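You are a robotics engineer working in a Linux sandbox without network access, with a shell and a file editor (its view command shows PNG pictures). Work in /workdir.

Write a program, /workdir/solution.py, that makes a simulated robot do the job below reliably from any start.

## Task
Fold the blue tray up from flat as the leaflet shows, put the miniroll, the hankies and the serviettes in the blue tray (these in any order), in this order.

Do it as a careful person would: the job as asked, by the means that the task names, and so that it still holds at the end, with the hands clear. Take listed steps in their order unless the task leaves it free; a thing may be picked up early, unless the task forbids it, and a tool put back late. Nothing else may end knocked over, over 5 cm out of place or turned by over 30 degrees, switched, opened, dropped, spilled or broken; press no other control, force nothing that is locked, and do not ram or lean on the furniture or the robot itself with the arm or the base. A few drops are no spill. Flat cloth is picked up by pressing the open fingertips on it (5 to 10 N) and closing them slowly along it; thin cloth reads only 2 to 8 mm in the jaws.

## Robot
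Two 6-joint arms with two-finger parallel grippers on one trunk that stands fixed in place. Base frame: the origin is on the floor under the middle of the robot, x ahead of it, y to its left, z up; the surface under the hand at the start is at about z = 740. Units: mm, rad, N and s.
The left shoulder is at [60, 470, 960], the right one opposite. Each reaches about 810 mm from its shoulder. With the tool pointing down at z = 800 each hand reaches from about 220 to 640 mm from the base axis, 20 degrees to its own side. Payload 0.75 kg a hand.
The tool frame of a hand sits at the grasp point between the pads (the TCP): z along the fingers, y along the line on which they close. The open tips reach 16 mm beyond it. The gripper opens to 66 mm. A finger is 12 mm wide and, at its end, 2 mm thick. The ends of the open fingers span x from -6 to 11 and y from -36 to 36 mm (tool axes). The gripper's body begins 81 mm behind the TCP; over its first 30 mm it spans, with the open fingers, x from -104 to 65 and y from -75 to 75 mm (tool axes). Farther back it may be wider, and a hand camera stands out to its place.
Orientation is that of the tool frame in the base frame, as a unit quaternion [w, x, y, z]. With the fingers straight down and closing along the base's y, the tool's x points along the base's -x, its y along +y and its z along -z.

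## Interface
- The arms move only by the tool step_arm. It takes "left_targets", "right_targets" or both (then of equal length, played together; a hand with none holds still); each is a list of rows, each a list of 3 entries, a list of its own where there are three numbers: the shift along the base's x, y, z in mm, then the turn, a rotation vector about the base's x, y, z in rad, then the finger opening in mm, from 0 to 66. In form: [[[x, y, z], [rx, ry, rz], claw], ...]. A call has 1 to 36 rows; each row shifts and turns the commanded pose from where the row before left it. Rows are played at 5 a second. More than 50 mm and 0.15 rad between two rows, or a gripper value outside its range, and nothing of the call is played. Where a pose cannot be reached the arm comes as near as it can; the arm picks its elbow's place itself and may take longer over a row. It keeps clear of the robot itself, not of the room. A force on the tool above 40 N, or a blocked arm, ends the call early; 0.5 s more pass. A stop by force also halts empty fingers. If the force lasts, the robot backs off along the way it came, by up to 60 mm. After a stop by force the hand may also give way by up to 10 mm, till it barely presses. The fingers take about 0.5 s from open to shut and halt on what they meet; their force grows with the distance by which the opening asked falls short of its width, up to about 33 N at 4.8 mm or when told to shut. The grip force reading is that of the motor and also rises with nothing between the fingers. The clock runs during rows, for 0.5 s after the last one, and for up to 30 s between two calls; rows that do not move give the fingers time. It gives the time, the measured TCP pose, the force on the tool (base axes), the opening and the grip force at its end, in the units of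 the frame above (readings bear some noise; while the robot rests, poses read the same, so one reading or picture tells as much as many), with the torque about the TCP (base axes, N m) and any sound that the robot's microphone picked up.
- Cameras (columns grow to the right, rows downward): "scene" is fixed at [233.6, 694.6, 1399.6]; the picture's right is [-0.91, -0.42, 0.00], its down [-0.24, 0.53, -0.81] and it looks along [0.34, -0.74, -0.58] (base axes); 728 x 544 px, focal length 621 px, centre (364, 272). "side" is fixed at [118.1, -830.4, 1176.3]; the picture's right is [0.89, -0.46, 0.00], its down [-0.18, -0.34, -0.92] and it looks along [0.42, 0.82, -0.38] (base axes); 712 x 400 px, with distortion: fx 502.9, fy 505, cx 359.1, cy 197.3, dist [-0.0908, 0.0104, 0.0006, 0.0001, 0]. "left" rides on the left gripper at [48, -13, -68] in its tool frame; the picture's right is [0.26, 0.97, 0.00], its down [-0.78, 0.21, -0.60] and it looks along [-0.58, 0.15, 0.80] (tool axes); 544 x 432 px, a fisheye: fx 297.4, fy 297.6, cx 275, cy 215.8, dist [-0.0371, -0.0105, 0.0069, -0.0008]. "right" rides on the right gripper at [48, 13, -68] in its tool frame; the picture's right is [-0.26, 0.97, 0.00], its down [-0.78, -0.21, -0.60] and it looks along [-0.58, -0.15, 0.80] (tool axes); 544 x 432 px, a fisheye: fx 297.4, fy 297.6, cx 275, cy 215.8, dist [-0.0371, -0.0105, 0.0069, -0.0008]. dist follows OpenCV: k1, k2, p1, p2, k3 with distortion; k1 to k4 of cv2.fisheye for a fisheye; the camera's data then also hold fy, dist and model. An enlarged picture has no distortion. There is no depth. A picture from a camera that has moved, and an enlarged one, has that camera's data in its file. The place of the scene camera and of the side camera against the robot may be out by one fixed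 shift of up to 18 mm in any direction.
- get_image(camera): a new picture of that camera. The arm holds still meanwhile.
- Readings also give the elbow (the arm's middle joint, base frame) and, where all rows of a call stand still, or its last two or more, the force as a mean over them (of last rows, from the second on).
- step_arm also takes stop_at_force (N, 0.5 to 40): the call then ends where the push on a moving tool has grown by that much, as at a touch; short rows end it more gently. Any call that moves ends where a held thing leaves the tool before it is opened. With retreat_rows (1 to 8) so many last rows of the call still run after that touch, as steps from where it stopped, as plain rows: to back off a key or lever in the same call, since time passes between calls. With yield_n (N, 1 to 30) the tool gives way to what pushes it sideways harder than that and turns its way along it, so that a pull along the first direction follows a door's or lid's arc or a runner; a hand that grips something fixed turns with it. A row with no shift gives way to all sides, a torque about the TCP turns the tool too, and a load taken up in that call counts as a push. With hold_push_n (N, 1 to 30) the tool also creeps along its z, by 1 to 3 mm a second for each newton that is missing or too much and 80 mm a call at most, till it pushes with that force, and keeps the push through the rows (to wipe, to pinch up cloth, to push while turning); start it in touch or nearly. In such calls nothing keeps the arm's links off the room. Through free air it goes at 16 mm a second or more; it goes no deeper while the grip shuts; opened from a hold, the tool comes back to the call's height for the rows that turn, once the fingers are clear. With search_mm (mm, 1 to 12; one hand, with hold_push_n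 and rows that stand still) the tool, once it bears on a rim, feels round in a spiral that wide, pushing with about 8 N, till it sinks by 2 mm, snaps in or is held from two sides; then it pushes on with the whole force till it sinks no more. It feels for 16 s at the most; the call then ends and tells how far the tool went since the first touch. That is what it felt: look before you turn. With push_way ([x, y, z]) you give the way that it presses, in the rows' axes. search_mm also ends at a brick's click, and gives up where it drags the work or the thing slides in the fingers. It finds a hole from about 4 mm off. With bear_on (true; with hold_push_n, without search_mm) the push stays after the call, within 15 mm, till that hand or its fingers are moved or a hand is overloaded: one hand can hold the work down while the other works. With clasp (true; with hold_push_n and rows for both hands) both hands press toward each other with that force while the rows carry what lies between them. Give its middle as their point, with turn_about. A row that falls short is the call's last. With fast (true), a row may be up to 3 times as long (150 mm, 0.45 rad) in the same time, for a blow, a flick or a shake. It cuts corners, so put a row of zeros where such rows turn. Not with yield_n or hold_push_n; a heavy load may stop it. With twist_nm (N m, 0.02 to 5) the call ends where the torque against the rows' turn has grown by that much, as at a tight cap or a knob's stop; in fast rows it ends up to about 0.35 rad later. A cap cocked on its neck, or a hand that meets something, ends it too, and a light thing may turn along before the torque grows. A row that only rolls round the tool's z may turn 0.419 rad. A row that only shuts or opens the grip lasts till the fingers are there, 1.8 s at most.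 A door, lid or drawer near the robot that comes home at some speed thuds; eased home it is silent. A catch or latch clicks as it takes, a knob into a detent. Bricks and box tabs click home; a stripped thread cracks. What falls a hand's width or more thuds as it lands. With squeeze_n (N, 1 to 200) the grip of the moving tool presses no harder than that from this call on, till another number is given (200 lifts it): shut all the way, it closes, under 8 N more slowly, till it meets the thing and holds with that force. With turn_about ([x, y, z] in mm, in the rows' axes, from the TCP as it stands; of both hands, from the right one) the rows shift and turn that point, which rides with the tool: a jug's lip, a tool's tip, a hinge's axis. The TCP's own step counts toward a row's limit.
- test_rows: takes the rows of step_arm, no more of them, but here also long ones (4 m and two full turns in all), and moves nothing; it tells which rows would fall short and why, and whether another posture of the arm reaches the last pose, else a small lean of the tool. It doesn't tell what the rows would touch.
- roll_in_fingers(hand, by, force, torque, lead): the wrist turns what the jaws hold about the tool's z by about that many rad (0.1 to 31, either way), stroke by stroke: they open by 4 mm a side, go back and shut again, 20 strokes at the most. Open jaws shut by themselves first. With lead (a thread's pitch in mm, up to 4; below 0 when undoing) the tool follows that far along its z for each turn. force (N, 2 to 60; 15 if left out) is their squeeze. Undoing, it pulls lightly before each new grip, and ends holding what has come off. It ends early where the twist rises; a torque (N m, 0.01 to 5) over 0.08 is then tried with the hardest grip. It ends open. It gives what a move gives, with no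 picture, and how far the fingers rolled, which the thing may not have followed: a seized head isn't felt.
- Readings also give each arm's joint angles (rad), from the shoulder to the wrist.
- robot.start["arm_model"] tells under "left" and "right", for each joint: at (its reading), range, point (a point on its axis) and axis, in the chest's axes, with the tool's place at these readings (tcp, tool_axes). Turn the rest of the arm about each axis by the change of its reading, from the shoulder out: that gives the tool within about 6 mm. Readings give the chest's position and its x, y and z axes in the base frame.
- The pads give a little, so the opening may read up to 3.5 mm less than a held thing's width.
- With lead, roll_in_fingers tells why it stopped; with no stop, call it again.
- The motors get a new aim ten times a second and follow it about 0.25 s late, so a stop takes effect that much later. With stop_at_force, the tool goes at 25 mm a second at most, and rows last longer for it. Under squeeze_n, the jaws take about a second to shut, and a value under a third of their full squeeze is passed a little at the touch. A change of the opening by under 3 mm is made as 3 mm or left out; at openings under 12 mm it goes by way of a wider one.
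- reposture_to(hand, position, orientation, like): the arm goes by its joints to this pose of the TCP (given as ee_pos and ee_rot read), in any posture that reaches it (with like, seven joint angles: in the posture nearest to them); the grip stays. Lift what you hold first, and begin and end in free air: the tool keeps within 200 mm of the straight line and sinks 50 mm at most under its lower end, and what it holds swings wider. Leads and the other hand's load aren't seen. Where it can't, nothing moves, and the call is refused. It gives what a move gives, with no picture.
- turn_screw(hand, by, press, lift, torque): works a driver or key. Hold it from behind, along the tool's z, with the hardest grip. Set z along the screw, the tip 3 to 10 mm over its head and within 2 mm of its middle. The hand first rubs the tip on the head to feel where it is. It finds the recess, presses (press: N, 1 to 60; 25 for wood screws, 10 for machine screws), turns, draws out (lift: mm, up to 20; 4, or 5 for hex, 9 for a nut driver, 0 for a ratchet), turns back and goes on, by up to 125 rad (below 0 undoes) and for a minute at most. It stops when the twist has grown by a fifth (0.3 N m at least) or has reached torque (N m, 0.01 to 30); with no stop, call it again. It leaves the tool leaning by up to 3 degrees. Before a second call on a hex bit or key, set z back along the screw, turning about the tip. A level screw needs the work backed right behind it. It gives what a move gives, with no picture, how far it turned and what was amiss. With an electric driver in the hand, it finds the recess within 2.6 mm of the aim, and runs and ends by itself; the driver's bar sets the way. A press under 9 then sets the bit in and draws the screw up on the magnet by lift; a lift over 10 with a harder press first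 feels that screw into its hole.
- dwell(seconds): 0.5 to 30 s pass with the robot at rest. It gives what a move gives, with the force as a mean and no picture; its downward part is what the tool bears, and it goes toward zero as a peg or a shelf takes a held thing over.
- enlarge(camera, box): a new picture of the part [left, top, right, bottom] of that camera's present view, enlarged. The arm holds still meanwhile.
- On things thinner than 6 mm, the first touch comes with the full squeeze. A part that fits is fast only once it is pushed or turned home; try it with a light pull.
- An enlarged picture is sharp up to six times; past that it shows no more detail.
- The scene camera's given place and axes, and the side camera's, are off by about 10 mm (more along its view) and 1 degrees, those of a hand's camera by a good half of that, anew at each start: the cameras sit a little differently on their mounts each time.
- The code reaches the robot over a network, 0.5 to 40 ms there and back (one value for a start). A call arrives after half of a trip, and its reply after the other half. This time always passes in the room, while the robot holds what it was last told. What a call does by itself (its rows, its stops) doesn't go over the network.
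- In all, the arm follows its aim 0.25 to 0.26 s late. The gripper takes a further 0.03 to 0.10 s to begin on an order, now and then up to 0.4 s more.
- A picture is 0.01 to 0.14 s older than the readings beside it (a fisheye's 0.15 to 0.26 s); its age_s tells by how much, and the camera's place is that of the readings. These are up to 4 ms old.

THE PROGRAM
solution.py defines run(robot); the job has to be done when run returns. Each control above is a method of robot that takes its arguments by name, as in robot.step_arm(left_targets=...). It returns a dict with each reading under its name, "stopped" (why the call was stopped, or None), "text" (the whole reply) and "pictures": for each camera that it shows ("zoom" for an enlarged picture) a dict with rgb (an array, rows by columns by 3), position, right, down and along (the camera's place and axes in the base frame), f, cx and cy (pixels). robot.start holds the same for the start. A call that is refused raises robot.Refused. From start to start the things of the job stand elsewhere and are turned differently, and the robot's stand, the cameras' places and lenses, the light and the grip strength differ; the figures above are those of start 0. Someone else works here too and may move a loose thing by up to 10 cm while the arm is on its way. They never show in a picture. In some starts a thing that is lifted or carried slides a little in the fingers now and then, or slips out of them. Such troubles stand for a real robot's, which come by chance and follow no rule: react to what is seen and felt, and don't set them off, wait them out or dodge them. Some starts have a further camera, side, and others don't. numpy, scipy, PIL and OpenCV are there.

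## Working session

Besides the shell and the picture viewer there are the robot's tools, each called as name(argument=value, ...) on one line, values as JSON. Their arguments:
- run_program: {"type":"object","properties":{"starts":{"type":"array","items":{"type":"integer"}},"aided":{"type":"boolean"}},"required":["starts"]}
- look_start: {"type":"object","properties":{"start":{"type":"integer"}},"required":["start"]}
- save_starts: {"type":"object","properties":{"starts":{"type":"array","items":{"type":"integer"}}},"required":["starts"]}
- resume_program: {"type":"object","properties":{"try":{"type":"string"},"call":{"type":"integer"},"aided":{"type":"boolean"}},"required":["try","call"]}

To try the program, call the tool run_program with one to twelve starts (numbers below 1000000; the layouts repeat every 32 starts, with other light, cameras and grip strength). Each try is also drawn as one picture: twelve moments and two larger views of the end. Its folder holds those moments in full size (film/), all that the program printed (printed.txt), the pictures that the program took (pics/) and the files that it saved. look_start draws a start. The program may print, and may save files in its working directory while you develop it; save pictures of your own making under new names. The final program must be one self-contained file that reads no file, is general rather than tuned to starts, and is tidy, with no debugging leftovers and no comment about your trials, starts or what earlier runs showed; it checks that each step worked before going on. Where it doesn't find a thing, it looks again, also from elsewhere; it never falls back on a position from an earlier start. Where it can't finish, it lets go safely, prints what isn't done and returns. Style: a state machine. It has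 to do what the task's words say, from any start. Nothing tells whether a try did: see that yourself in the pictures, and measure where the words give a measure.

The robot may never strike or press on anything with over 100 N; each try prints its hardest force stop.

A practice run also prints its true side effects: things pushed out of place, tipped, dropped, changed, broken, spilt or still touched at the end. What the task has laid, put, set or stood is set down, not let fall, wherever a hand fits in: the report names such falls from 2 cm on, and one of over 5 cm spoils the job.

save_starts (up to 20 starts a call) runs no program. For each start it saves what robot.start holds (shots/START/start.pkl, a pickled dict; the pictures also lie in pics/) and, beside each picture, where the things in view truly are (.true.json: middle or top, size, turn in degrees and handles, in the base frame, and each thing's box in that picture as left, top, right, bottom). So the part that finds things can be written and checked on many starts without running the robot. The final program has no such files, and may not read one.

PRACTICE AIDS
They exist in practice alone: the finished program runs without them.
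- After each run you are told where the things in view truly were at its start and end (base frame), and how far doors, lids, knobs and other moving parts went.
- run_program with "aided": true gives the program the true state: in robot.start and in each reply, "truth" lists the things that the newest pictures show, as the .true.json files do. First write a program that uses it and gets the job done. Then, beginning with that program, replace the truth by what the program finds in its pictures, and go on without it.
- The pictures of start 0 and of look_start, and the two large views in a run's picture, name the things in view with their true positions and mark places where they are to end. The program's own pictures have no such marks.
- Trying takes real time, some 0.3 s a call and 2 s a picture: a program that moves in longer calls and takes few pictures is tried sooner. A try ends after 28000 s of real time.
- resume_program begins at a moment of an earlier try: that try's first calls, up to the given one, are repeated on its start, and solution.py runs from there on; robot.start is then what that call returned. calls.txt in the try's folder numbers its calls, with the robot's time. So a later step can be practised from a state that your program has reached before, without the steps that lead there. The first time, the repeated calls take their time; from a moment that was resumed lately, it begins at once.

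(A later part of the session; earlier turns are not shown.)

View /workdir/my/sheet_074.png

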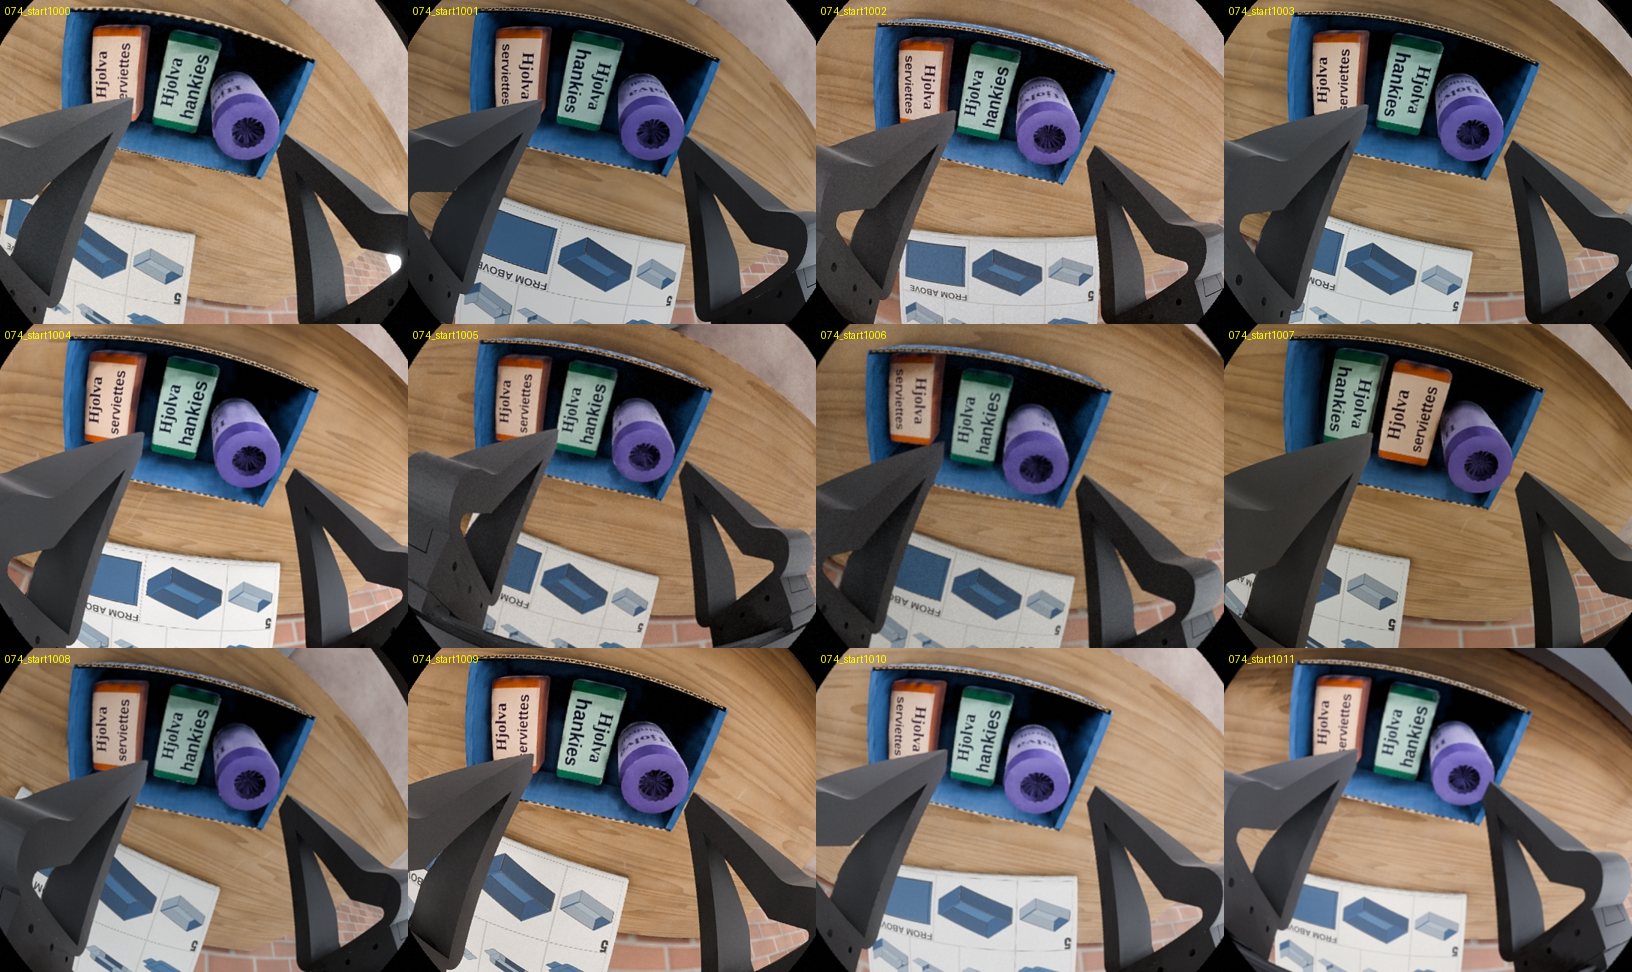

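run_program(starts=[1012,1013,1014,1015,1016,1017,1018,1019,1020,1021])

```text
start 1012: the program ran to its end; ended at 569 s after 384 calls; force stops 0; side effects: none; picture: runs/075_start1012/film.png
truly, at the start (base frame, mm): blue tray middle [399.0, -43.0, 741.0], turned -75.0 degrees; miniroll middle [517.0, 280.0, 789.0], turned 179.0 degrees; blue tray inside top [403.0, -42.0, 743.0], turned -75.0 degrees; hankies middle [584.0, -370.0, 753.0], turned -46.0 degrees; serviettes middle [323.0, -334.0, 758.0], turned 67.0 degrees; blue tray left front ear middle [271.0, 63.0, 741.0], turned to 0.0 degrees (shut 90.0, open 0.0); blue tray left outer wall middle [363.0, 92.0, 741.0], turned to 0.0 degrees (shut 90.0, open 0.0); blue tray right inner wall middle [452.0, -245.0, 741.0], turned to 0.0 degrees (shut 90.0, open 0.0); blue tray left wall top middle [354.0, 126.0, 741.0], turned to 0.0 degrees (shut 90.0, open 0.0); blue tray right wall top middle [443.0, -212.0, 741.0], turned to 0.0 degrees (shut 90.0, open 0.0); blue tray left inner wall middle [345.0, 159.0, 741.0], turned to 0.0 degrees (shut 90.0, open 0.0); blue tray front wall middle [304.0, -68.0, 741.0], turned to 0.0 degrees (shut 90.0, open 0.0); blue tray right outer wall middle [434.0, -178.0, 741.0], turned to 0.0 degrees (shut 90.0, open 0.0); blue tray right front ear middle [340.0, -198.0, 741.0], turned to 0.0 degrees (shut 90.0, open 0.0); blue tray left back ear middle [458.0, 112.0, 741.0], turned to 0.0 degrees (shut 90.0, open 0.0); blue tray right back ear middle [527.0, -149.0, 741.0], turned to 0.0 degrees (shut 90.0, open 0.0)
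truly, at the end (base frame, mm): blue tray middle [341.0, 7.0, 741.0], turned -96.0 degrees; miniroll middle [347.0, 72.0, 792.0], turned 143.0 degrees; blue tray inside top [345.0, 7.0, 743.0], turned -96.0 degrees; hankies middle [341.0, 12.0, 756.0], turned -6.0 degrees; serviettes middle [337.0, -63.0, 761.0], turned -2.0 degrees; blue tray left wall top middle [352.0, 112.0, 805.0], turned to 80.5 degrees (shut 90.0, open 0.0); blue tray right wall top middle [331.0, -98.0, 805.0], turned to 83.5 degrees (shut 90.0, open 0.0); blue tray left front ear middle [315.0, 115.0, 772.0], turned to 89.6 degrees (shut 90.0, open 0.0); blue tray right front ear middle [294.0, -94.0, 772.0], turned to 89.6 degrees (shut 90.0, open 0.0); blue tray left outer wall middle [352.0, 115.0, 773.0], turned to 89.6 degrees (shut 90.0, open 0.0); blue tray right outer wall middle [330.0, -101.0, 773.0], turned to 89.6 degrees (shut 90.0, open 0.0); blue tray left inner wall middle [352.0, 108.0, 775.0], turned to 98.7 degrees (shut 90.0, open 0.0); blue tray right inner wall middle [331.0, -94.0, 774.0], turned to 95.9 degrees (shut 90.0, open 0.0); blue tray left back ear middle [389.0, 108.0, 772.0], turned to 89.6 degrees (shut 90.0, open 0.0); blue tray right back ear middle [367.0, -101.0, 772.0], turned to 89.6 degrees (shut 90.0, open 0.0); blue tray front wall middle [275.0, 14.0, 773.0], turned to 89.4 degrees (shut 90.0, open 0.0)
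truly, parts that move: blue tray left front ear turns from 90 (shut) to 0 (open) degrees: 0 at the start, -32.9 to 160.2 on the way, 89.6 at the end; blue tray left outer wall turns from 90 (shut) to 0 (open) degrees: 0 at the start, -0.1 to 90.5 on the way, 89.6 at the end; blue tray right inner wall turns from 90 (shut) to 0 (open) degrees: 0 at the start, 0 to 110.3 on the way, 95.9 at the end; blue tray left wall top turns from 90 (shut) to 0 (open) degrees: 0 at the start, -0.6 to 92.8 on the way, 80.5 at the end; blue tray right wall top turns from 90 (shut) to 0 (open) degrees: 0 at the start, -0.8 to 98.4 on the way, 83.5 at the end; blue tray left inner wall turns from 90 (shut) to 0 (open) degrees: 0 at the start, 0 to 110.3 on the way, 98.7 at the end; blue tray front wall turns from 90 (shut) to 0 (open) degrees: 0 at the start, 0 to 148.2 on the way, 89.4 at the end; blue tray right outer wall turns from 90 (shut) to 0 (open) degrees: 0 at the start, -0.1 to 90.4 on the way, 89.6 at the end
The tray is folded; the miniroll, the hankies and the serviettes are in it.

start 1013: the program ran to its end; ended at 616 s after 421 calls; force stops 0; side effects: none; picture: runs/075_start1013/film.png
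truly, at the start (base frame, mm): blue tray middle [414.0, -27.0, 741.0], turned 98.0 degrees; miniroll middle [642.0, 145.0, 789.0], turned 142.0 degrees; blue tray inside top [410.0, -27.0, 743.0], turned 98.0 degrees; hankies middle [594.0, -362.0, 753.0], turned 96.0 degrees; serviettes middle [374.0, -435.0, 758.0], turned -167.0 degrees; blue tray left inner wall middle [445.0, -234.0, 741.0], turned to 0.0 degrees (shut 90.0, open 0.0); blue tray left wall top middle [440.0, -200.0, 741.0], turned to 0.0 degrees (shut 90.0, open 0.0); blue tray left back ear middle [338.0, -174.0, 741.0], turned to 0.0 degrees (shut 90.0, open 0.0); blue tray left outer wall middle [435.0, -165.0, 741.0], turned to 0.0 degrees (shut 90.0, open 0.0); blue tray back wall middle [317.0, -41.0, 741.0], turned to 0.0 degrees (shut 90.0, open 0.0); blue tray right back ear middle [299.0, 93.0, 741.0], turned to 0.0 degrees (shut 90.0, open 0.0); blue tray right outer wall middle [394.0, 112.0, 741.0], turned to 0.0 degrees (shut 90.0, open 0.0); blue tray right wall top middle [389.0, 146.0, 741.0], turned to 0.0 degrees (shut 90.0, open 0.0); blue tray left front ear middle [530.0, -146.0, 741.0], turned to 0.0 degrees (shut 90.0, open 0.0); blue tray right inner wall middle [384.0, 180.0, 741.0], turned to 0.0 degrees (shut 90.0, open 0.0); blue tray front wall middle [511.0, -12.0, 741.0], turned to 0.0 degrees (shut 90.0, open 0.0)
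truly, at the end (base frame, mm): blue tray middle [397.0, -34.0, 741.0], turned 87.0 degrees; miniroll middle [406.0, 26.0, 792.0], turned 119.0 degrees; blue tray inside top [393.0, -34.0, 743.0], turned 87.0 degrees; hankies middle [399.0, -32.0, 756.0], turned -2.0 degrees; serviettes middle [396.0, -102.0, 761.0], turned -177.0 degrees; blue tray right wall top middle [403.0, 71.0, 805.0], turned to 83.2 degrees (shut 90.0, open 0.0); blue tray left wall top middle [391.0, -139.0, 805.0], turned to 80.9 degrees (shut 90.0, open 0.0); blue tray right back ear middle [366.0, 73.0, 772.0], turned to 89.6 degrees (shut 90.0, open 0.0); blue tray left back ear middle [355.0, -137.0, 772.0], turned to 89.6 degrees (shut 90.0, open 0.0); blue tray right outer wall middle [403.0, 74.0, 773.0], turned to 89.6 degrees (shut 90.0, open 0.0); blue tray left outer wall middle [391.0, -142.0, 773.0], turned to 89.6 degrees (shut 90.0, open 0.0); blue tray right inner wall middle [403.0, 67.0, 774.0], turned to 96.1 degrees (shut 90.0, open 0.0); blue tray left inner wall middle [392.0, -135.0, 775.0], turned to 98.3 degrees (shut 90.0, open 0.0); blue tray right front ear middle [440.0, 69.0, 772.0], turned to 89.6 degrees (shut 90.0, open 0.0); blue tray left front ear middle [428.0, -141.0, 772.0], turned to 89.6 degrees (shut 90.0, open 0.0); blue tray back wall middle [330.0, -30.0, 773.0], turned to 89.4 degrees (shut 90.0, open 0.0)
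truly, parts that move: blue tray left inner wall turns from 90 (shut) to 0 (open) degrees: 0 at the start, -0.1 to 111.3 on the way, 98.3 at the end; blue tray left wall top turns from 90 (shut) to 0 (open) degrees: 0 at the start, -0.8 to 98.6 on the way, 80.9 at the end; blue tray left back ear turns from 90 (shut) to 0 (open) degrees: 0 at the start, -45.8 to 157.9 on the way, 89.6 at the end; blue tray left outer wall turns from 90 (shut) to 0 (open) degrees: 0 at the start, -0.1 to 90.5 on the way, 89.6 at the end; blue tray back wall turns from 90 (shut) to 0 (open) degrees: 0 at the start, 0 to 151.4 on the way, 89.4 at the end; blue tray right back ear turns from 90 (shut) to 0 (open) degrees: 0 at the start, -45.8 to 155.2 on the way, 89.6 at the end; blue tray right outer wall turns from 90 (shut) to 0 (open) degrees: 0 at the start, -0.1 to 90.5 on the way, 89.6 at the end; blue tray right wall top turns from 90 (shut) to 0 (open) degrees: 0 at the start, -0.6 to 99.5 on the way, 83.2 at the end
The tray is folded; the miniroll, the hankies and the serviettes are in it.

start 1014: the program ran to its end; ended at 583 s after 389 calls; force stops 0; side effects: none; picture: runs/075_start1014/film.png
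truly, at the start (base frame, mm): blue tray middle [451.0, 1.0, 741.0], turned -105.0 degrees; miniroll middle [695.0, 284.0, 789.0], turned -131.0 degrees; blue tray inside top [455.0, 0.0, 743.0], turned -105.0 degrees; hankies middle [646.0, -346.0, 753.0], turned -166.0 degrees; serviettes middle [429.0, -382.0, 758.0], turned 102.0 degrees; blue tray left front ear middle [393.0, 156.0, 741.0], turned to 0.0 degrees (shut 90.0, open 0.0); blue tray left outer wall middle [487.0, 136.0, 741.0], turned to 0.0 degrees (shut 90.0, open 0.0); blue tray left wall top middle [496.0, 170.0, 741.0], turned to 0.0 degrees (shut 90.0, open 0.0); blue tray right inner wall middle [396.0, -201.0, 741.0], turned to 0.0 degrees (shut 90.0, open 0.0); blue tray left inner wall middle [505.0, 203.0, 741.0], turned to 0.0 degrees (shut 90.0, open 0.0); blue tray front wall middle [356.0, 26.0, 741.0], turned to 0.0 degrees (shut 90.0, open 0.0); blue tray right wall top middle [405.0, -168.0, 741.0], turned to 0.0 degrees (shut 90.0, open 0.0); blue tray right outer wall middle [414.0, -134.0, 741.0], turned to 0.0 degrees (shut 90.0, open 0.0); blue tray right front ear middle [322.0, -104.0, 741.0], turned to 0.0 degrees (shut 90.0, open 0.0); blue tray left back ear middle [579.0, 106.0, 741.0], turned to 0.0 degrees (shut 90.0, open 0.0); blue tray right back ear middle [509.0, -154.0, 741.0], turned to 0.0 degrees (shut 90.0, open 0.0)
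truly, at the end (base frame, mm): blue tray middle [395.0, 3.0, 741.0], turned -94.0 degrees; miniroll middle [405.0, 65.0, 792.0], turned -164.0 degrees; blue tray inside top [399.0, 3.0, 743.0], turned -94.0 degrees; hankies middle [395.0, 7.0, 756.0], turned 176.0 degrees; serviettes middle [390.0, -65.0, 761.0], turned 2.0 degrees; blue tray left wall top middle [402.0, 108.0, 805.0], turned to 83.7 degrees (shut 90.0, open 0.0); blue tray right wall top middle [387.0, -102.0, 805.0], turned to 84.6 degrees (shut 90.0, open 0.0); blue tray left front ear middle [365.0, 111.0, 772.0], turned to 89.6 degrees (shut 90.0, open 0.0); blue tray right front ear middle [350.0, -99.0, 772.0], turned to 89.6 degrees (shut 90.0, open 0.0); blue tray left outer wall middle [402.0, 111.0, 773.0], turned to 89.6 degrees (shut 90.0, open 0.0); blue tray right outer wall middle [387.0, -105.0, 773.0], turned to 89.6 degrees (shut 90.0, open 0.0); blue tray left inner wall middle [402.0, 104.0, 774.0], turned to 95.6 degrees (shut 90.0, open 0.0); blue tray right inner wall middle [388.0, -98.0, 774.0], turned to 94.8 degrees (shut 90.0, open 0.0); blue tray left back ear middle [439.0, 105.0, 772.0], turned to 89.6 degrees (shut 90.0, open 0.0); blue tray right back ear middle [424.0, -104.0, 772.0], turned to 89.6 degrees (shut 90.0, open 0.0); blue tray front wall middle [328.0, 8.0, 773.0], turned to 89.4 degrees (shut 90.0, open 0.0)
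truly, parts that move: blue tray left front ear turns from 90 (shut) to 0 (open) degrees: 0 at the start, -42 to 154.6 on the way, 89.6 at the end; blue tray left outer wall turns from 90 (shut) to 0 (open) degrees: 0 at the start, -0.1 to 90.5 on the way, 89.6 at the end; blue tray left wall top turns from 90 (shut) to 0 (open) degrees: 0 at the start, -0.7 to 98.6 on the way, 83.7 at the end; blue tray right inner wall turns from 90 (shut) to 0 (open) degrees: 0 at the start, 0 to 110.1 on the way, 94.8 at the end; blue tray left inner wall turns from 90 (shut) to 0 (open) degrees: 0 at the start, 0 to 108.2 on the way, 95.6 at the end; blue tray front wall turns from 90 (shut) to 0 (open) degrees: 0 at the start, 0 to 150.4 on the way, 89.4 at the end; blue tray right wall top turns from 90 (shut) to 0 (open) degrees: 0 at the start, -0.6 to 98.4 on the way, 84.6 at the end; blue tray right outer wall turns from 90 (shut) to 0 (open) degrees: 0 at the start, -0.1 to 90.5 on the way, 89.6 at the end
The tray is folded; the miniroll, the hankies and the serviettes are in it.

start 1015: the program ran to its end; ended at 535 s after 363 calls; force stops 0; side effects: none; picture: runs/075_start1015/film.png
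truly, at the start (base frame, mm): blue tray middle [377.0, -2.0, 741.0], turned 100.0 degrees; miniroll middle [516.0, 276.0, 789.0], turned 14.0 degrees; blue tray inside top [373.0, -3.0, 743.0], turned 100.0 degrees; hankies middle [352.0, -321.0, 753.0], turned 42.0 degrees; serviettes middle [520.0, -448.0, 758.0], turned 65.0 degrees; blue tray right outer wall middle [352.0, 135.0, 741.0], turned to 0.0 degrees (shut 90.0, open 0.0); blue tray back wall middle [280.0, -20.0, 741.0], turned to 0.0 degrees (shut 90.0, open 0.0); blue tray right back ear middle [257.0, 113.0, 741.0], turned to 0.0 degrees (shut 90.0, open 0.0); blue tray right wall top middle [345.0, 170.0, 741.0], turned to 0.0 degrees (shut 90.0, open 0.0); blue tray front wall middle [474.0, 16.0, 741.0], turned to 0.0 degrees (shut 90.0, open 0.0); blue tray right front ear middle [448.0, 148.0, 741.0], turned to 0.0 degrees (shut 90.0, open 0.0); blue tray right inner wall middle [339.0, 203.0, 741.0], turned to 0.0 degrees (shut 90.0, open 0.0); blue tray left inner wall middle [415.0, -208.0, 741.0], turned to 0.0 degrees (shut 90.0, open 0.0); blue tray left wall top middle [409.0, -174.0, 741.0], turned to 0.0 degrees (shut 90.0, open 0.0); blue tray left outer wall middle [402.0, -140.0, 741.0], turned to 0.0 degrees (shut 90.0, open 0.0); blue tray left back ear middle [306.0, -153.0, 741.0], turned to 0.0 degrees (shut 90.0, open 0.0)
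truly, at the end (base frame, mm): blue tray middle [339.0, 2.0, 741.0], turned 89.0 degrees; miniroll middle [337.0, 64.0, 792.0], turned -18.0 degrees; blue tray inside top [335.0, 2.0, 743.0], turned 89.0 degrees; hankies middle [338.0, -57.0, 756.0], turned 2.0 degrees; serviettes middle [336.0, 5.0, 761.0], turned -2.0 degrees; blue tray right wall top middle [340.0, 107.0, 805.0], turned to 81.2 degrees (shut 90.0, open 0.0); blue tray left wall top middle [337.0, -103.0, 805.0], turned to 82.9 degrees (shut 90.0, open 0.0); blue tray right back ear middle [303.0, 107.0, 772.0], turned to 89.6 degrees (shut 90.0, open 0.0); blue tray left back ear middle [300.0, -103.0, 772.0], turned to 89.6 degrees (shut 90.0, open 0.0); blue tray right outer wall middle [340.0, 110.0, 773.0], turned to 89.6 degrees (shut 90.0, open 0.0); blue tray left outer wall middle [337.0, -107.0, 773.0], turned to 89.6 degrees (shut 90.0, open 0.0); blue tray right inner wall middle [340.0, 103.0, 775.0], turned to 98.1 degrees (shut 90.0, open 0.0); blue tray left inner wall middle [337.0, -99.0, 774.0], turned to 96.4 degrees (shut 90.0, open 0.0); blue tray right front ear middle [377.0, 107.0, 772.0], turned to 89.6 degrees (shut 90.0, open 0.0); blue tray left front ear middle [374.0, -104.0, 772.0], turned to 89.6 degrees (shut 90.0, open 0.0); blue tray back wall middle [272.0, 3.0, 773.0], turned to 89.4 degrees (shut 90.0, open 0.0)
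truly, parts that move: blue tray right outer wall turns from 90 (shut) to 0 (open) degrees: 0 at the start, -0.1 to 90.4 on the way, 89.6 at the end; blue tray back wall turns from 90 (shut) to 0 (open) degrees: 0 at the start, 0 to 152.9 on the way, 89.4 at the end; blue tray right back ear turns from 90 (shut) to 0 (open) degrees: 0 at the start, -51.4 to 156.6 on the way, 89.6 at the end; blue tray right wall top turns from 90 (shut) to 0 (open) degrees: 0 at the start, -0.6 to 99.4 on the way, 81.2 at the end; blue tray front wall turns from 90 (shut) to 0 (open) degrees: 0 at the start, 0 to 153.8 on the way, 89.4 at the end; blue tray right front ear turns from 90 (shut) to 0 (open) degrees: 0 at the start, -54.1 to 157.5 on the way, 89.6 at the end; blue tray right inner wall turns from 90 (shut) to 0 (open) degrees: 0 at the start, 0 to 109.4 on the way, 98.1 at the end; blue tray left inner wall turns from 90 (shut) to 0 (open) degrees: 0 at the start, 0 to 110.2 on the way, 96.4 at the end
The tray is folded; the miniroll, the hankies and the serviettes are in it.

start 1016: the program ran to its end; ended at 578 s after 395 calls; force stops 1, the hardest at 40 N; side effects: none; picture: runs/075_start1016/film.png
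truly, at the start (base frame, mm): blue tray middle [431.0, -17.0, 741.0], turned -88.0 degrees; miniroll middle [574.0, 318.0, 789.0], turned 82.0 degrees; blue tray inside top [435.0, -16.0, 743.0], turned -88.0 degrees; hankies middle [410.0, -388.0, 753.0], turned 170.0 degrees; serviettes middle [661.0, -281.0, 758.0], turned 177.0 degrees; blue tray left front ear middle [330.0, 115.0, 741.0], turned to 0.0 degrees (shut 90.0, open 0.0); blue tray left outer wall middle [426.0, 123.0, 741.0], turned to 0.0 degrees (shut 90.0, open 0.0); blue tray right inner wall middle [438.0, -226.0, 741.0], turned to 0.0 degrees (shut 90.0, open 0.0); blue tray left wall top middle [425.0, 158.0, 741.0], turned to 0.0 degrees (shut 90.0, open 0.0); blue tray right wall top middle [437.0, -191.0, 741.0], turned to 0.0 degrees (shut 90.0, open 0.0); blue tray left inner wall middle [424.0, 192.0, 741.0], turned to 0.0 degrees (shut 90.0, open 0.0); blue tray front wall middle [333.0, -20.0, 741.0], turned to 0.0 degrees (shut 90.0, open 0.0); blue tray right outer wall middle [436.0, -156.0, 741.0], turned to 0.0 degrees (shut 90.0, open 0.0); blue tray right front ear middle [339.0, -155.0, 741.0], turned to 0.0 degrees (shut 90.0, open 0.0); blue tray left back ear middle [523.0, 121.0, 741.0], turned to 0.0 degrees (shut 90.0, open 0.0); blue tray right back ear middle [532.0, -148.0, 741.0], turned to 0.0 degrees (shut 90.0, open 0.0)
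truly, at the end (base frame, mm): blue tray middle [403.0, -33.0, 741.0], turned -94.0 degrees; miniroll middle [409.0, 33.0, 792.0], turned 47.0 degrees; blue tray inside top [407.0, -33.0, 743.0], turned -94.0 degrees; hankies middle [400.0, -92.0, 756.0], turned 177.0 degrees; serviettes middle [403.0, -29.0, 761.0], turned 178.0 degrees; blue tray left wall top middle [410.0, 72.0, 805.0], turned to 84.2 degrees (shut 90.0, open 0.0); blue tray right wall top middle [395.0, -138.0, 805.0], turned to 82.0 degrees (shut 90.0, open 0.0); blue tray left front ear middle [374.0, 75.0, 772.0], turned to 89.6 degrees (shut 90.0, open 0.0); blue tray right front ear middle [358.0, -135.0, 772.0], turned to 89.6 degrees (shut 90.0, open 0.0); blue tray left outer wall middle [411.0, 75.0, 773.0], turned to 89.6 degrees (shut 90.0, open 0.0); blue tray left inner wall middle [410.0, 68.0, 774.0], turned to 95.1 degrees (shut 90.0, open 0.0); blue tray right outer wall middle [394.0, -141.0, 773.0], turned to 89.6 degrees (shut 90.0, open 0.0); blue tray right inner wall middle [395.0, -134.0, 774.0], turned to 97.2 degrees (shut 90.0, open 0.0); blue tray left back ear middle [447.0, 69.0, 772.0], turned to 89.6 degrees (shut 90.0, open 0.0); blue tray right back ear middle [432.0, -140.0, 772.0], turned to 89.6 degrees (shut 90.0, open 0.0); blue tray front wall middle [336.0, -28.0, 773.0], turned to 89.3 degrees (shut 90.0, open 0.0)
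truly, parts that move: blue tray left front ear turns from 90 (shut) to 0 (open) degrees: 0 at the start, -26.5 to 155.3 on the way, 89.6 at the end; blue tray left outer wall turns from 90 (shut) to 0 (open) degrees: 0 at the start, -0.1 to 90.5 on the way, 89.6 at the end; blue tray right inner wall turns from 90 (shut) to 0 (open) degrees: 0 at the start, 0 to 108.8 on the way, 97.2 at the end; blue tray left wall top turns from 90 (shut) to 0 (open) degrees: 0 at the start, -0.6 to 99.8 on the way, 84.2 at the end; blue tray right wall top turns from 90 (shut) to 0 (open) degrees: 0 at the start, -0.5 to 99.5 on the way, 82 at the end; blue tray left inner wall turns from 90 (shut) to 0 (open) degrees: 0 at the start, 0 to 110.5 on the way, 95.1 at the end; blue tray front wall turns from 90 (shut) to 0 (open) degrees: 0 at the start, 0 to 146 on the way, 89.3 at the end; blue tray right outer wall turns from 90 (shut) to 0 (open) degrees: 0 at the start, -0.1 to 90.5 on the way, 89.6 at the end
The tray is folded; the miniroll, the hankies and the serviettes are in it.

start 1017: the program ran to its end; ended at 630 s after 429 calls; force stops 1, the hardest at 40 N; side effects: none; picture: runs/075_start1017/film.png
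truly, at the start (base frame, mm): blue tray middle [412.0, -23.0, 741.0], turned -76.0 degrees; miniroll middle [514.0, 382.0, 789.0], turned -70.0 degrees; blue tray inside top [416.0, -22.0, 743.0], turned -76.0 degrees; hankies middle [707.0, -360.0, 753.0], turned -111.0 degrees; serviettes middle [492.0, -411.0, 758.0], turned 103.0 degrees; blue tray right front ear middle [350.0, -177.0, 741.0], turned to 0.0 degrees (shut 90.0, open 0.0); blue tray right outer wall middle [445.0, -159.0, 741.0], turned to 0.0 degrees (shut 90.0, open 0.0); blue tray right wall top middle [454.0, -193.0, 741.0], turned to 0.0 degrees (shut 90.0, open 0.0); blue tray left wall top middle [370.0, 146.0, 741.0], turned to 0.0 degrees (shut 90.0, open 0.0); blue tray left outer wall middle [379.0, 113.0, 741.0], turned to 0.0 degrees (shut 90.0, open 0.0); blue tray right inner wall middle [462.0, -227.0, 741.0], turned to 0.0 degrees (shut 90.0, open 0.0); blue tray left front ear middle [286.0, 84.0, 741.0], turned to 0.0 degrees (shut 90.0, open 0.0); blue tray left inner wall middle [362.0, 180.0, 741.0], turned to 0.0 degrees (shut 90.0, open 0.0); blue tray front wall middle [317.0, -47.0, 741.0], turned to 0.0 degrees (shut 90.0, open 0.0); blue tray left back ear middle [474.0, 131.0, 741.0], turned to 0.0 degrees (shut 90.0, open 0.0); blue tray right back ear middle [538.0, -131.0, 741.0], turned to 0.0 degrees (shut 90.0, open 0.0)
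truly, at the end (base frame, mm): blue tray middle [402.0, -33.0, 741.0], turned -92.0 degrees; miniroll middle [402.0, 29.0, 792.0], turned -111.0 degrees; blue tray inside top [406.0, -33.0, 743.0], turned -92.0 degrees; hankies middle [400.0, -31.0, 756.0], turned 178.0 degrees; serviettes middle [400.0, -103.0, 761.0], turned -178.0 degrees; blue tray right wall top middle [399.0, -138.0, 805.0], turned to 82.3 degrees (shut 90.0, open 0.0); blue tray left wall top middle [405.0, 72.0, 805.0], turned to 82.3 degrees (shut 90.0, open 0.0); blue tray right front ear middle [362.0, -137.0, 772.0], turned to 89.6 degrees (shut 90.0, open 0.0); blue tray left front ear middle [368.0, 73.0, 772.0], turned to 89.6 degrees (shut 90.0, open 0.0); blue tray right outer wall middle [398.0, -142.0, 773.0], turned to 89.6 degrees (shut 90.0, open 0.0); blue tray left outer wall middle [405.0, 75.0, 773.0], turned to 89.6 degrees (shut 90.0, open 0.0); blue tray right inner wall middle [399.0, -135.0, 774.0], turned to 97.0 degrees (shut 90.0, open 0.0); blue tray left inner wall middle [405.0, 68.0, 774.0], turned to 97.0 degrees (shut 90.0, open 0.0); blue tray left back ear middle [442.0, 71.0, 772.0], turned to 89.6 degrees (shut 90.0, open 0.0); blue tray right back ear middle [435.0, -139.0, 772.0], turned to 89.6 degrees (shut 90.0, open 0.0); blue tray front wall middle [335.0, -31.0, 773.0], turned to 89.3 degrees (shut 90.0, open 0.0)
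truly, parts that move: blue tray right front ear turns from 90 (shut) to 0 (open) degrees: 0 at the start, -32.8 to 155.7 on the way, 89.6 at the end; blue tray right outer wall turns from 90 (shut) to 0 (open) degrees: 0 at the start, -0.1 to 90.5 on the way, 89.6 at the end; blue tray right wall top turns from 90 (shut) to 0 (open) degrees: 0 at the start, -0.7 to 99.5 on the way, 82.3 at the end; blue tray left wall top turns from 90 (shut) to 0 (open) degrees: 0 at the start, -0.6 to 98.4 on the way, 82.3 at the end; blue tray left outer wall turns from 90 (shut) to 0 (open) degrees: 0 at the start, -0.1 to 90.5 on the way, 89.6 at the end; blue tray right inner wall turns from 90 (shut) to 0 (open) degrees: 0 at the start, 0 to 109.2 on the way, 97 at the end; blue tray left front ear turns from 90 (shut) to 0 (open) degrees: 0 at the start, -32.8 to 158 on the way, 89.6 at the end; blue tray left inner wall turns from 90 (shut) to 0 (open) degrees: 0 at the start, 0 to 110.5 on the way, 97 at the end
The tray is folded; the miniroll, the hankies and the serviettes are in it.

start 1018: the program ran to its end; ended at 574 s after 389 calls; force stops 0; side effects: none; picture: runs/075_start1018/film.png
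truly, at the start (base frame, mm): blue tray middle [401.0, -53.0, 741.0], turned 67.0 degrees; miniroll middle [616.0, 286.0, 789.0], turned 150.0 degrees; blue tray inside top [397.0, -51.0, 743.0], turned 67.0 degrees; hankies middle [453.0, -333.0, 753.0], turned 62.0 degrees; serviettes middle [500.0, -490.0, 758.0], turned 86.0 degrees; blue tray left inner wall middle [320.0, -246.0, 741.0], turned to 0.0 degrees (shut 90.0, open 0.0); blue tray left front ear middle [438.0, -215.0, 741.0], turned to 0.0 degrees (shut 90.0, open 0.0); blue tray left wall top middle [333.0, -214.0, 741.0], turned to 0.0 degrees (shut 90.0, open 0.0); blue tray left outer wall middle [347.0, -182.0, 741.0], turned to 0.0 degrees (shut 90.0, open 0.0); blue tray back wall middle [310.0, -15.0, 741.0], turned to 0.0 degrees (shut 90.0, open 0.0); blue tray right back ear middle [364.0, 109.0, 741.0], turned to 0.0 degrees (shut 90.0, open 0.0); blue tray left back ear middle [260.0, -140.0, 741.0], turned to 0.0 degrees (shut 90.0, open 0.0); blue tray right outer wall middle [455.0, 76.0, 741.0], turned to 0.0 degrees (shut 90.0, open 0.0); blue tray front wall middle [491.0, -91.0, 741.0], turned to 0.0 degrees (shut 90.0, open 0.0); blue tray right wall top middle [469.0, 108.0, 741.0], turned to 0.0 degrees (shut 90.0, open 0.0); blue tray right inner wall middle [482.0, 140.0, 741.0], turned to 0.0 degrees (shut 90.0, open 0.0)
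truly, at the end (base frame, mm): blue tray middle [386.0, -6.0, 741.0], turned 94.0 degrees; miniroll middle [383.0, 58.0, 792.0], turned 117.0 degrees; blue tray inside top [382.0, -6.0, 743.0], turned 94.0 degrees; hankies middle [392.0, -61.0, 756.0], turned 5.0 degrees; serviettes middle [385.0, -1.0, 761.0], turned 4.0 degrees; blue tray left wall top middle [393.0, -111.0, 805.0], turned to 83.9 degrees (shut 90.0, open 0.0); blue tray right wall top middle [380.0, 99.0, 805.0], turned to 83.0 degrees (shut 90.0, open 0.0); blue tray left back ear middle [356.0, -113.0, 772.0], turned to 89.6 degrees (shut 90.0, open 0.0); blue tray right back ear middle [343.0, 97.0, 772.0], turned to 89.6 degrees (shut 90.0, open 0.0); blue tray left outer wall middle [393.0, -114.0, 773.0], turned to 89.6 degrees (shut 90.0, open 0.0); blue tray right outer wall middle [380.0, 102.0, 773.0], turned to 89.6 degrees (shut 90.0, open 0.0); blue tray left inner wall middle [393.0, -107.0, 774.0], turned to 95.4 degrees (shut 90.0, open 0.0); blue tray right inner wall middle [380.0, 95.0, 774.0], turned to 96.3 degrees (shut 90.0, open 0.0); blue tray left front ear middle [430.0, -109.0, 772.0], turned to 89.6 degrees (shut 90.0, open 0.0); blue tray right front ear middle [417.0, 101.0, 772.0], turned to 89.6 degrees (shut 90.0, open 0.0); blue tray back wall middle [320.0, -10.0, 773.0], turned to 89.4 degrees (shut 90.0, open 0.0)
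truly, parts that move: blue tray left inner wall turns from 90 (shut) to 0 (open) degrees: 0 at the start, 0 to 103 on the way, 95.4 at the end; blue tray left front ear turns from 90 (shut) to 0 (open) degrees: 0 at the start, -15.6 to 158.9 on the way, 89.6 at the end; blue tray left wall top turns from 90 (shut) to 0 (open) degrees: 0 at the start, -0.7 to 98.6 on the way, 83.9 at the end; blue tray left outer wall turns from 90 (shut) to 0 (open) degrees: 0 at the start, -0.1 to 90.5 on the way, 89.6 at the end; blue tray back wall turns from 90 (shut) to 0 (open) degrees: 0 at the start, 0 to 149.6 on the way, 89.4 at the end; blue tray right back ear turns from 90 (shut) to 0 (open) degrees: 0 at the start, -39.1 to 157 on the way, 89.6 at the end; blue tray left back ear turns from 90 (shut) to 0 (open) degrees: 0 at the start, -39.1 to 153.4 on the way, 89.6 at the end; blue tray right outer wall turns from 90 (shut) to 0 (open) degrees: 0 at the start, -0.1 to 90.5 on the way, 89.6 at the end
The tray is folded; the miniroll, the hankies and the serviettes are in it.

start 1019: the program ran to its end; ended at 95 s after 101 calls; force stops 0; side effects: none; picture: runs/075_start1019/film.png
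truly, at the start (base frame, mm): blue tray middle [447.0, -69.0, 741.0], turned -68.0 degrees; miniroll middle [528.0, 257.0, 789.0], turned 176.0 degrees; blue tray inside top [451.0, -68.0, 743.0], turned -68.0 degrees; hankies middle [622.0, -450.0, 753.0], turned -72.0 degrees; serviettes middle [409.0, -406.0, 758.0], turned 74.0 degrees; blue tray left outer wall middle [395.0, 61.0, 741.0], turned to 0.0 degrees (shut 90.0, open 0.0); blue tray left front ear middle [307.0, 19.0, 741.0], turned to 0.0 degrees (shut 90.0, open 0.0); blue tray left wall top middle [381.0, 93.0, 741.0], turned to 0.0 degrees (shut 90.0, open 0.0); blue tray left inner wall middle [369.0, 125.0, 741.0], turned to 0.0 degrees (shut 90.0, open 0.0); blue tray left back ear middle [486.0, 92.0, 741.0], turned to 0.0 degrees (shut 90.0, open 0.0); blue tray right front ear middle [409.0, -230.0, 741.0], turned to 0.0 degrees (shut 90.0, open 0.0); blue tray front wall middle [356.0, -106.0, 741.0], turned to 0.0 degrees (shut 90.0, open 0.0); blue tray right outer wall middle [500.0, -199.0, 741.0], turned to 0.0 degrees (shut 90.0, open 0.0); blue tray right wall top middle [513.0, -231.0, 741.0], turned to 0.0 degrees (shut 90.0, open 0.0); blue tray right inner wall middle [526.0, -263.0, 741.0], turned to 0.0 degrees (shut 90.0, open 0.0); blue tray back wall middle [538.0, -32.0, 741.0], turned to 0.0 degrees (shut 90.0, open 0.0)
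truly, at the end (base frame, mm): blue tray middle [447.0, -69.0, 741.0], turned -68.0 degrees; miniroll middle [528.0, 257.0, 789.0], turned 176.0 degrees; blue tray inside top [451.0, -68.0, 743.0], turned -68.0 degrees; hankies middle [622.0, -450.0, 753.0], turned -72.0 degrees; serviettes middle [409.0, -406.0, 758.0], turned 74.0 degrees; blue tray left back ear middle [486.0, 92.0, 741.0], turned to 0.0 degrees (shut 90.0, open 0.0); blue tray left outer wall middle [395.0, 61.0, 741.0], turned to 0.0 degrees (shut 90.0, open 0.0); blue tray right outer wall middle [500.0, -199.0, 741.0], turned to 0.0 degrees (shut 90.0, open 0.0); blue tray right front ear middle [409.0, -230.0, 741.0], turned to 0.0 degrees (shut 90.0, open 0.0); blue tray left wall top middle [381.0, 93.0, 741.0], turned to 0.0 degrees (shut 90.0, open 0.0); blue tray right wall top middle [513.0, -231.0, 741.0], turned to 0.0 degrees (shut 90.0, open 0.0); blue tray left inner wall middle [369.0, 125.0, 741.0], turned to 0.0 degrees (shut 90.0, open 0.0); blue tray right inner wall middle [526.0, -263.0, 741.0], turned to 0.0 degrees (shut 90.0, open 0.0); blue tray front wall middle [356.0, -106.0, 741.0], turned to 0.0 degrees (shut 90.0, open 0.0); blue tray right back ear middle [588.0, -157.0, 741.0], turned to 0.0 degrees (shut 90.0, open 0.0); blue tray back wall middle [538.0, -32.0, 741.0], turned to 0.0 degrees (shut 90.0, open 0.0)
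truly, parts that move: blue tray left outer wall turns from 90 (shut) to 0 (open) degrees: 0 at the start, 0 to 0 on the way, 0 at the end; blue tray left front ear turns from 90 (shut) to 0 (open) degrees: 0 at the start, 0 to 0 on the way, 0 at the end; blue tray left wall top turns from 90 (shut) to 0 (open) degrees: 0 at the start, 0 to 0 on the way, 0 at the end; blue tray left inner wall turns from 90 (shut) to 0 (open) degrees: 0 at the start, 0 to 0 on the way, 0 at the end; blue tray left back ear turns from 90 (shut) to 0 (open) degrees: 0 at the start, 0 to 0 on the way, 0 at the end; blue tray right front ear turns from 90 (shut) to 0 (open) degrees: 0 at the start, 0 to 0 on the way, 0 at the end; blue tray front wall turns from 90 (shut) to 0 (open) degrees: 0 at the start, 0 to 0 on the way, 0 at the end; blue tray right outer wall turns from 90 (shut) to 0 (open) degrees: 0 at the start, 0 to 0 on the way, 0 at the end
Stopped: too many attempts at finding the blank. Not done: folding the tray, packing the hankies, packing the serviettes, packing the miniroll.

start 1020: the program ran to its end; ended at 599 s after 415 calls; force stops 0; side effects: none; picture: runs/075_start1020/film.png
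truly, at the start (base frame, mm): blue tray middle [498.0, 6.0, 741.0], turned -87.0 degrees; miniroll middle [561.0, 322.0, 789.0], turned 90.0 degrees; blue tray inside top [502.0, 7.0, 743.0], turned -87.0 degrees; hankies middle [658.0, -442.0, 753.0], turned 123.0 degrees; serviettes middle [485.0, -295.0, 758.0], turned 16.0 degrees; blue tray left front ear middle [394.0, 136.0, 741.0], turned to 0.0 degrees (shut 90.0, open 0.0); blue tray front wall middle [400.0, 1.0, 741.0], turned to 0.0 degrees (shut 90.0, open 0.0); blue tray left outer wall middle [490.0, 146.0, 741.0], turned to 0.0 degrees (shut 90.0, open 0.0); blue tray left wall top middle [488.0, 181.0, 741.0], turned to 0.0 degrees (shut 90.0, open 0.0); blue tray right front ear middle [409.0, -134.0, 741.0], turned to 0.0 degrees (shut 90.0, open 0.0); blue tray left inner wall middle [487.0, 215.0, 741.0], turned to 0.0 degrees (shut 90.0, open 0.0); blue tray right wall top middle [508.0, -168.0, 741.0], turned to 0.0 degrees (shut 90.0, open 0.0); blue tray right outer wall middle [506.0, -134.0, 741.0], turned to 0.0 degrees (shut 90.0, open 0.0); blue tray right inner wall middle [510.0, -203.0, 741.0], turned to 0.0 degrees (shut 90.0, open 0.0); blue tray left back ear middle [587.0, 146.0, 741.0], turned to 0.0 degrees (shut 90.0, open 0.0); blue tray back wall middle [596.0, 12.0, 741.0], turned to 0.0 degrees (shut 90.0, open 0.0)
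truly, at the end (base frame, mm): blue tray middle [378.0, 10.0, 741.0], turned -88.0 degrees; miniroll middle [377.0, 77.0, 792.0], turned 55.0 degrees; blue tray inside top [382.0, 10.0, 743.0], turned -88.0 degrees; hankies middle [376.0, 20.0, 756.0], turned -179.0 degrees; serviettes middle [384.0, -50.0, 761.0], turned 6.0 degrees; blue tray left wall top middle [375.0, 115.0, 805.0], turned to 83.1 degrees (shut 90.0, open 0.0); blue tray right wall top middle [382.0, -95.0, 805.0], turned to 83.6 degrees (shut 90.0, open 0.0); blue tray left front ear middle [338.0, 114.0, 772.0], turned to 89.6 degrees (shut 90.0, open 0.0); blue tray right front ear middle [345.0, -96.0, 772.0], turned to 89.6 degrees (shut 90.0, open 0.0); blue tray left outer wall middle [375.0, 118.0, 773.0], turned to 89.6 degrees (shut 90.0, open 0.0); blue tray right outer wall middle [382.0, -98.0, 773.0], turned to 89.6 degrees (shut 90.0, open 0.0); blue tray left inner wall middle [375.0, 111.0, 774.0], turned to 96.2 degrees (shut 90.0, open 0.0); blue tray right inner wall middle [382.0, -91.0, 774.0], turned to 95.7 degrees (shut 90.0, open 0.0); blue tray left back ear middle [412.0, 116.0, 772.0], turned to 89.6 degrees (shut 90.0, open 0.0); blue tray right back ear middle [419.0, -94.0, 772.0], turned to 89.6 degrees (shut 90.0, open 0.0); blue tray front wall middle [312.0, 8.0, 773.0], turned to 89.3 degrees (shut 90.0, open 0.0)
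truly, parts that move: blue tray left front ear turns from 90 (shut) to 0 (open) degrees: 0 at the start, -26.3 to 155 on the way, 89.6 at the end; blue tray front wall turns from 90 (shut) to 0 (open) degrees: 0 at the start, 0 to 145.9 on the way, 89.3 at the end; blue tray left outer wall turns from 90 (shut) to 0 (open) degrees: 0 at the start, -0.1 to 90.5 on the way, 89.6 at the end; blue tray left wall top turns from 90 (shut) to 0 (open) degrees: 0 at the start, -0.7 to 98.2 on the way, 83.1 at the end; blue tray right front ear turns from 90 (shut) to 0 (open) degrees: 0 at the start, -26.3 to 158.6 on the way, 89.6 at the end; blue tray left inner wall turns from 90 (shut) to 0 (open) degrees: 0 at the start, 0 to 107.3 on the way, 96.2 at the end; blue tray right wall top turns from 90 (shut) to 0 (open) degrees: 0 at the start, -0.7 to 99.4 on the way, 83.6 at the end; blue tray right outer wall turns from 90 (shut) to 0 (open) degrees: 0 at the start, -0.2 to 90.5 on the way, 89.6 at the end
The tray is folded; the miniroll, the hankies and the serviettes are in it.

start 1021: the program ran to its end; ended at 553 s after 380 calls; force stops 0; side effects: none; picture: runs/075_start1021/film.png
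truly, at the start (base frame, mm): blue tray middle [403.0, -12.0, 741.0], turned -116.0 degrees; miniroll middle [289.0, 273.0, 789.0], turned -138.0 degrees; blue tray inside top [407.0, -14.0, 743.0], turned -116.0 degrees; hankies middle [497.0, -334.0, 753.0], turned 130.0 degrees; serviettes middle [335.0, -417.0, 758.0], turned 5.0 degrees; blue tray right wall top middle [327.0, -170.0, 741.0], turned to 0.0 degrees (shut 90.0, open 0.0); blue tray right inner wall middle [312.0, -200.0, 741.0], turned to 0.0 degrees (shut 90.0, open 0.0); blue tray right outer wall middle [342.0, -138.0, 741.0], turned to 0.0 degrees (shut 90.0, open 0.0); blue tray right back ear middle [431.0, -176.0, 741.0], turned to 0.0 degrees (shut 90.0, open 0.0); blue tray right front ear middle [257.0, -91.0, 741.0], turned to 0.0 degrees (shut 90.0, open 0.0); blue tray back wall middle [491.0, -55.0, 741.0], turned to 0.0 degrees (shut 90.0, open 0.0); blue tray front wall middle [315.0, 31.0, 741.0], turned to 0.0 degrees (shut 90.0, open 0.0); blue tray left front ear middle [375.0, 151.0, 741.0], turned to 0.0 degrees (shut 90.0, open 0.0); blue tray left outer wall middle [464.0, 114.0, 741.0], turned to 0.0 degrees (shut 90.0, open 0.0); blue tray left wall top middle [479.0, 145.0, 741.0], turned to 0.0 degrees (shut 90.0, open 0.0); blue tray left inner wall middle [494.0, 176.0, 741.0], turned to 0.0 degrees (shut 90.0, open 0.0)
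truly, at the end (base frame, mm): blue tray middle [365.0, -2.0, 741.0], turned -100.0 degrees; miniroll middle [379.0, 57.0, 792.0], turned -150.0 degrees; blue tray inside top [369.0, -2.0, 743.0], turned -100.0 degrees; hankies middle [365.0, -1.0, 756.0], turned 170.0 degrees; serviettes middle [344.0, -68.0, 761.0], turned -6.0 degrees; blue tray left wall top middle [384.0, 102.0, 805.0], turned to 84.8 degrees (shut 90.0, open 0.0); blue tray right wall top middle [346.0, -105.0, 805.0], turned to 83.5 degrees (shut 90.0, open 0.0); blue tray left front ear middle [347.0, 108.0, 772.0], turned to 89.6 degrees (shut 90.0, open 0.0); blue tray right front ear middle [310.0, -99.0, 772.0], turned to 89.6 degrees (shut 90.0, open 0.0); blue tray left outer wall middle [384.0, 105.0, 773.0], turned to 89.6 degrees (shut 90.0, open 0.0); blue tray right outer wall middle [346.0, -108.0, 773.0], turned to 89.6 degrees (shut 90.0, open 0.0); blue tray left inner wall middle [383.0, 98.0, 774.0], turned to 94.5 degrees (shut 90.0, open 0.0); blue tray right inner wall middle [347.0, -101.0, 774.0], turned to 95.8 degrees (shut 90.0, open 0.0); blue tray left back ear middle [420.0, 95.0, 772.0], turned to 89.6 degrees (shut 90.0, open 0.0); blue tray right back ear middle [383.0, -112.0, 772.0], turned to 89.6 degrees (shut 90.0, open 0.0); blue tray front wall middle [299.0, 10.0, 773.0], turned to 89.4 degrees (shut 90.0, open 0.0)
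truly, parts that move: blue tray right wall top turns from 90 (shut) to 0 (open) degrees: 0 at the start, -0.7 to 98.4 on the way, 83.5 at the end; blue tray right inner wall turns from 90 (shut) to 0 (open) degrees: 0 at the start, 0 to 111.5 on the way, 95.8 at the end; blue tray right outer wall turns from 90 (shut) to 0 (open) degrees: 0 at the start, -0.1 to 90.4 on the way, 89.6 at the end; blue tray right back ear turns from 90 (shut) to 0 (open) degrees: 0 at the start, -18.2 to 159.6 on the way, 89.6 at the end; blue tray right front ear turns from 90 (shut) to 0 (open) degrees: 0 at the start, -27.9 to 161.2 on the way, 89.6 at the end; blue tray back wall turns from 90 (shut) to 0 (open) degrees: 0 at the start, 0 to 143 on the way, 89.4 at the end; blue tray front wall turns from 90 (shut) to 0 (open) degrees: 0 at the start, 0 to 146.7 on the way, 89.4 at the end; blue tray left front ear turns from 90 (shut) to 0 (open) degrees: 0 at the start, -27.9 to 157 on the way, 89.6 at the end
The tray is folded; the miniroll, the hankies and the serviettes are in it.
```

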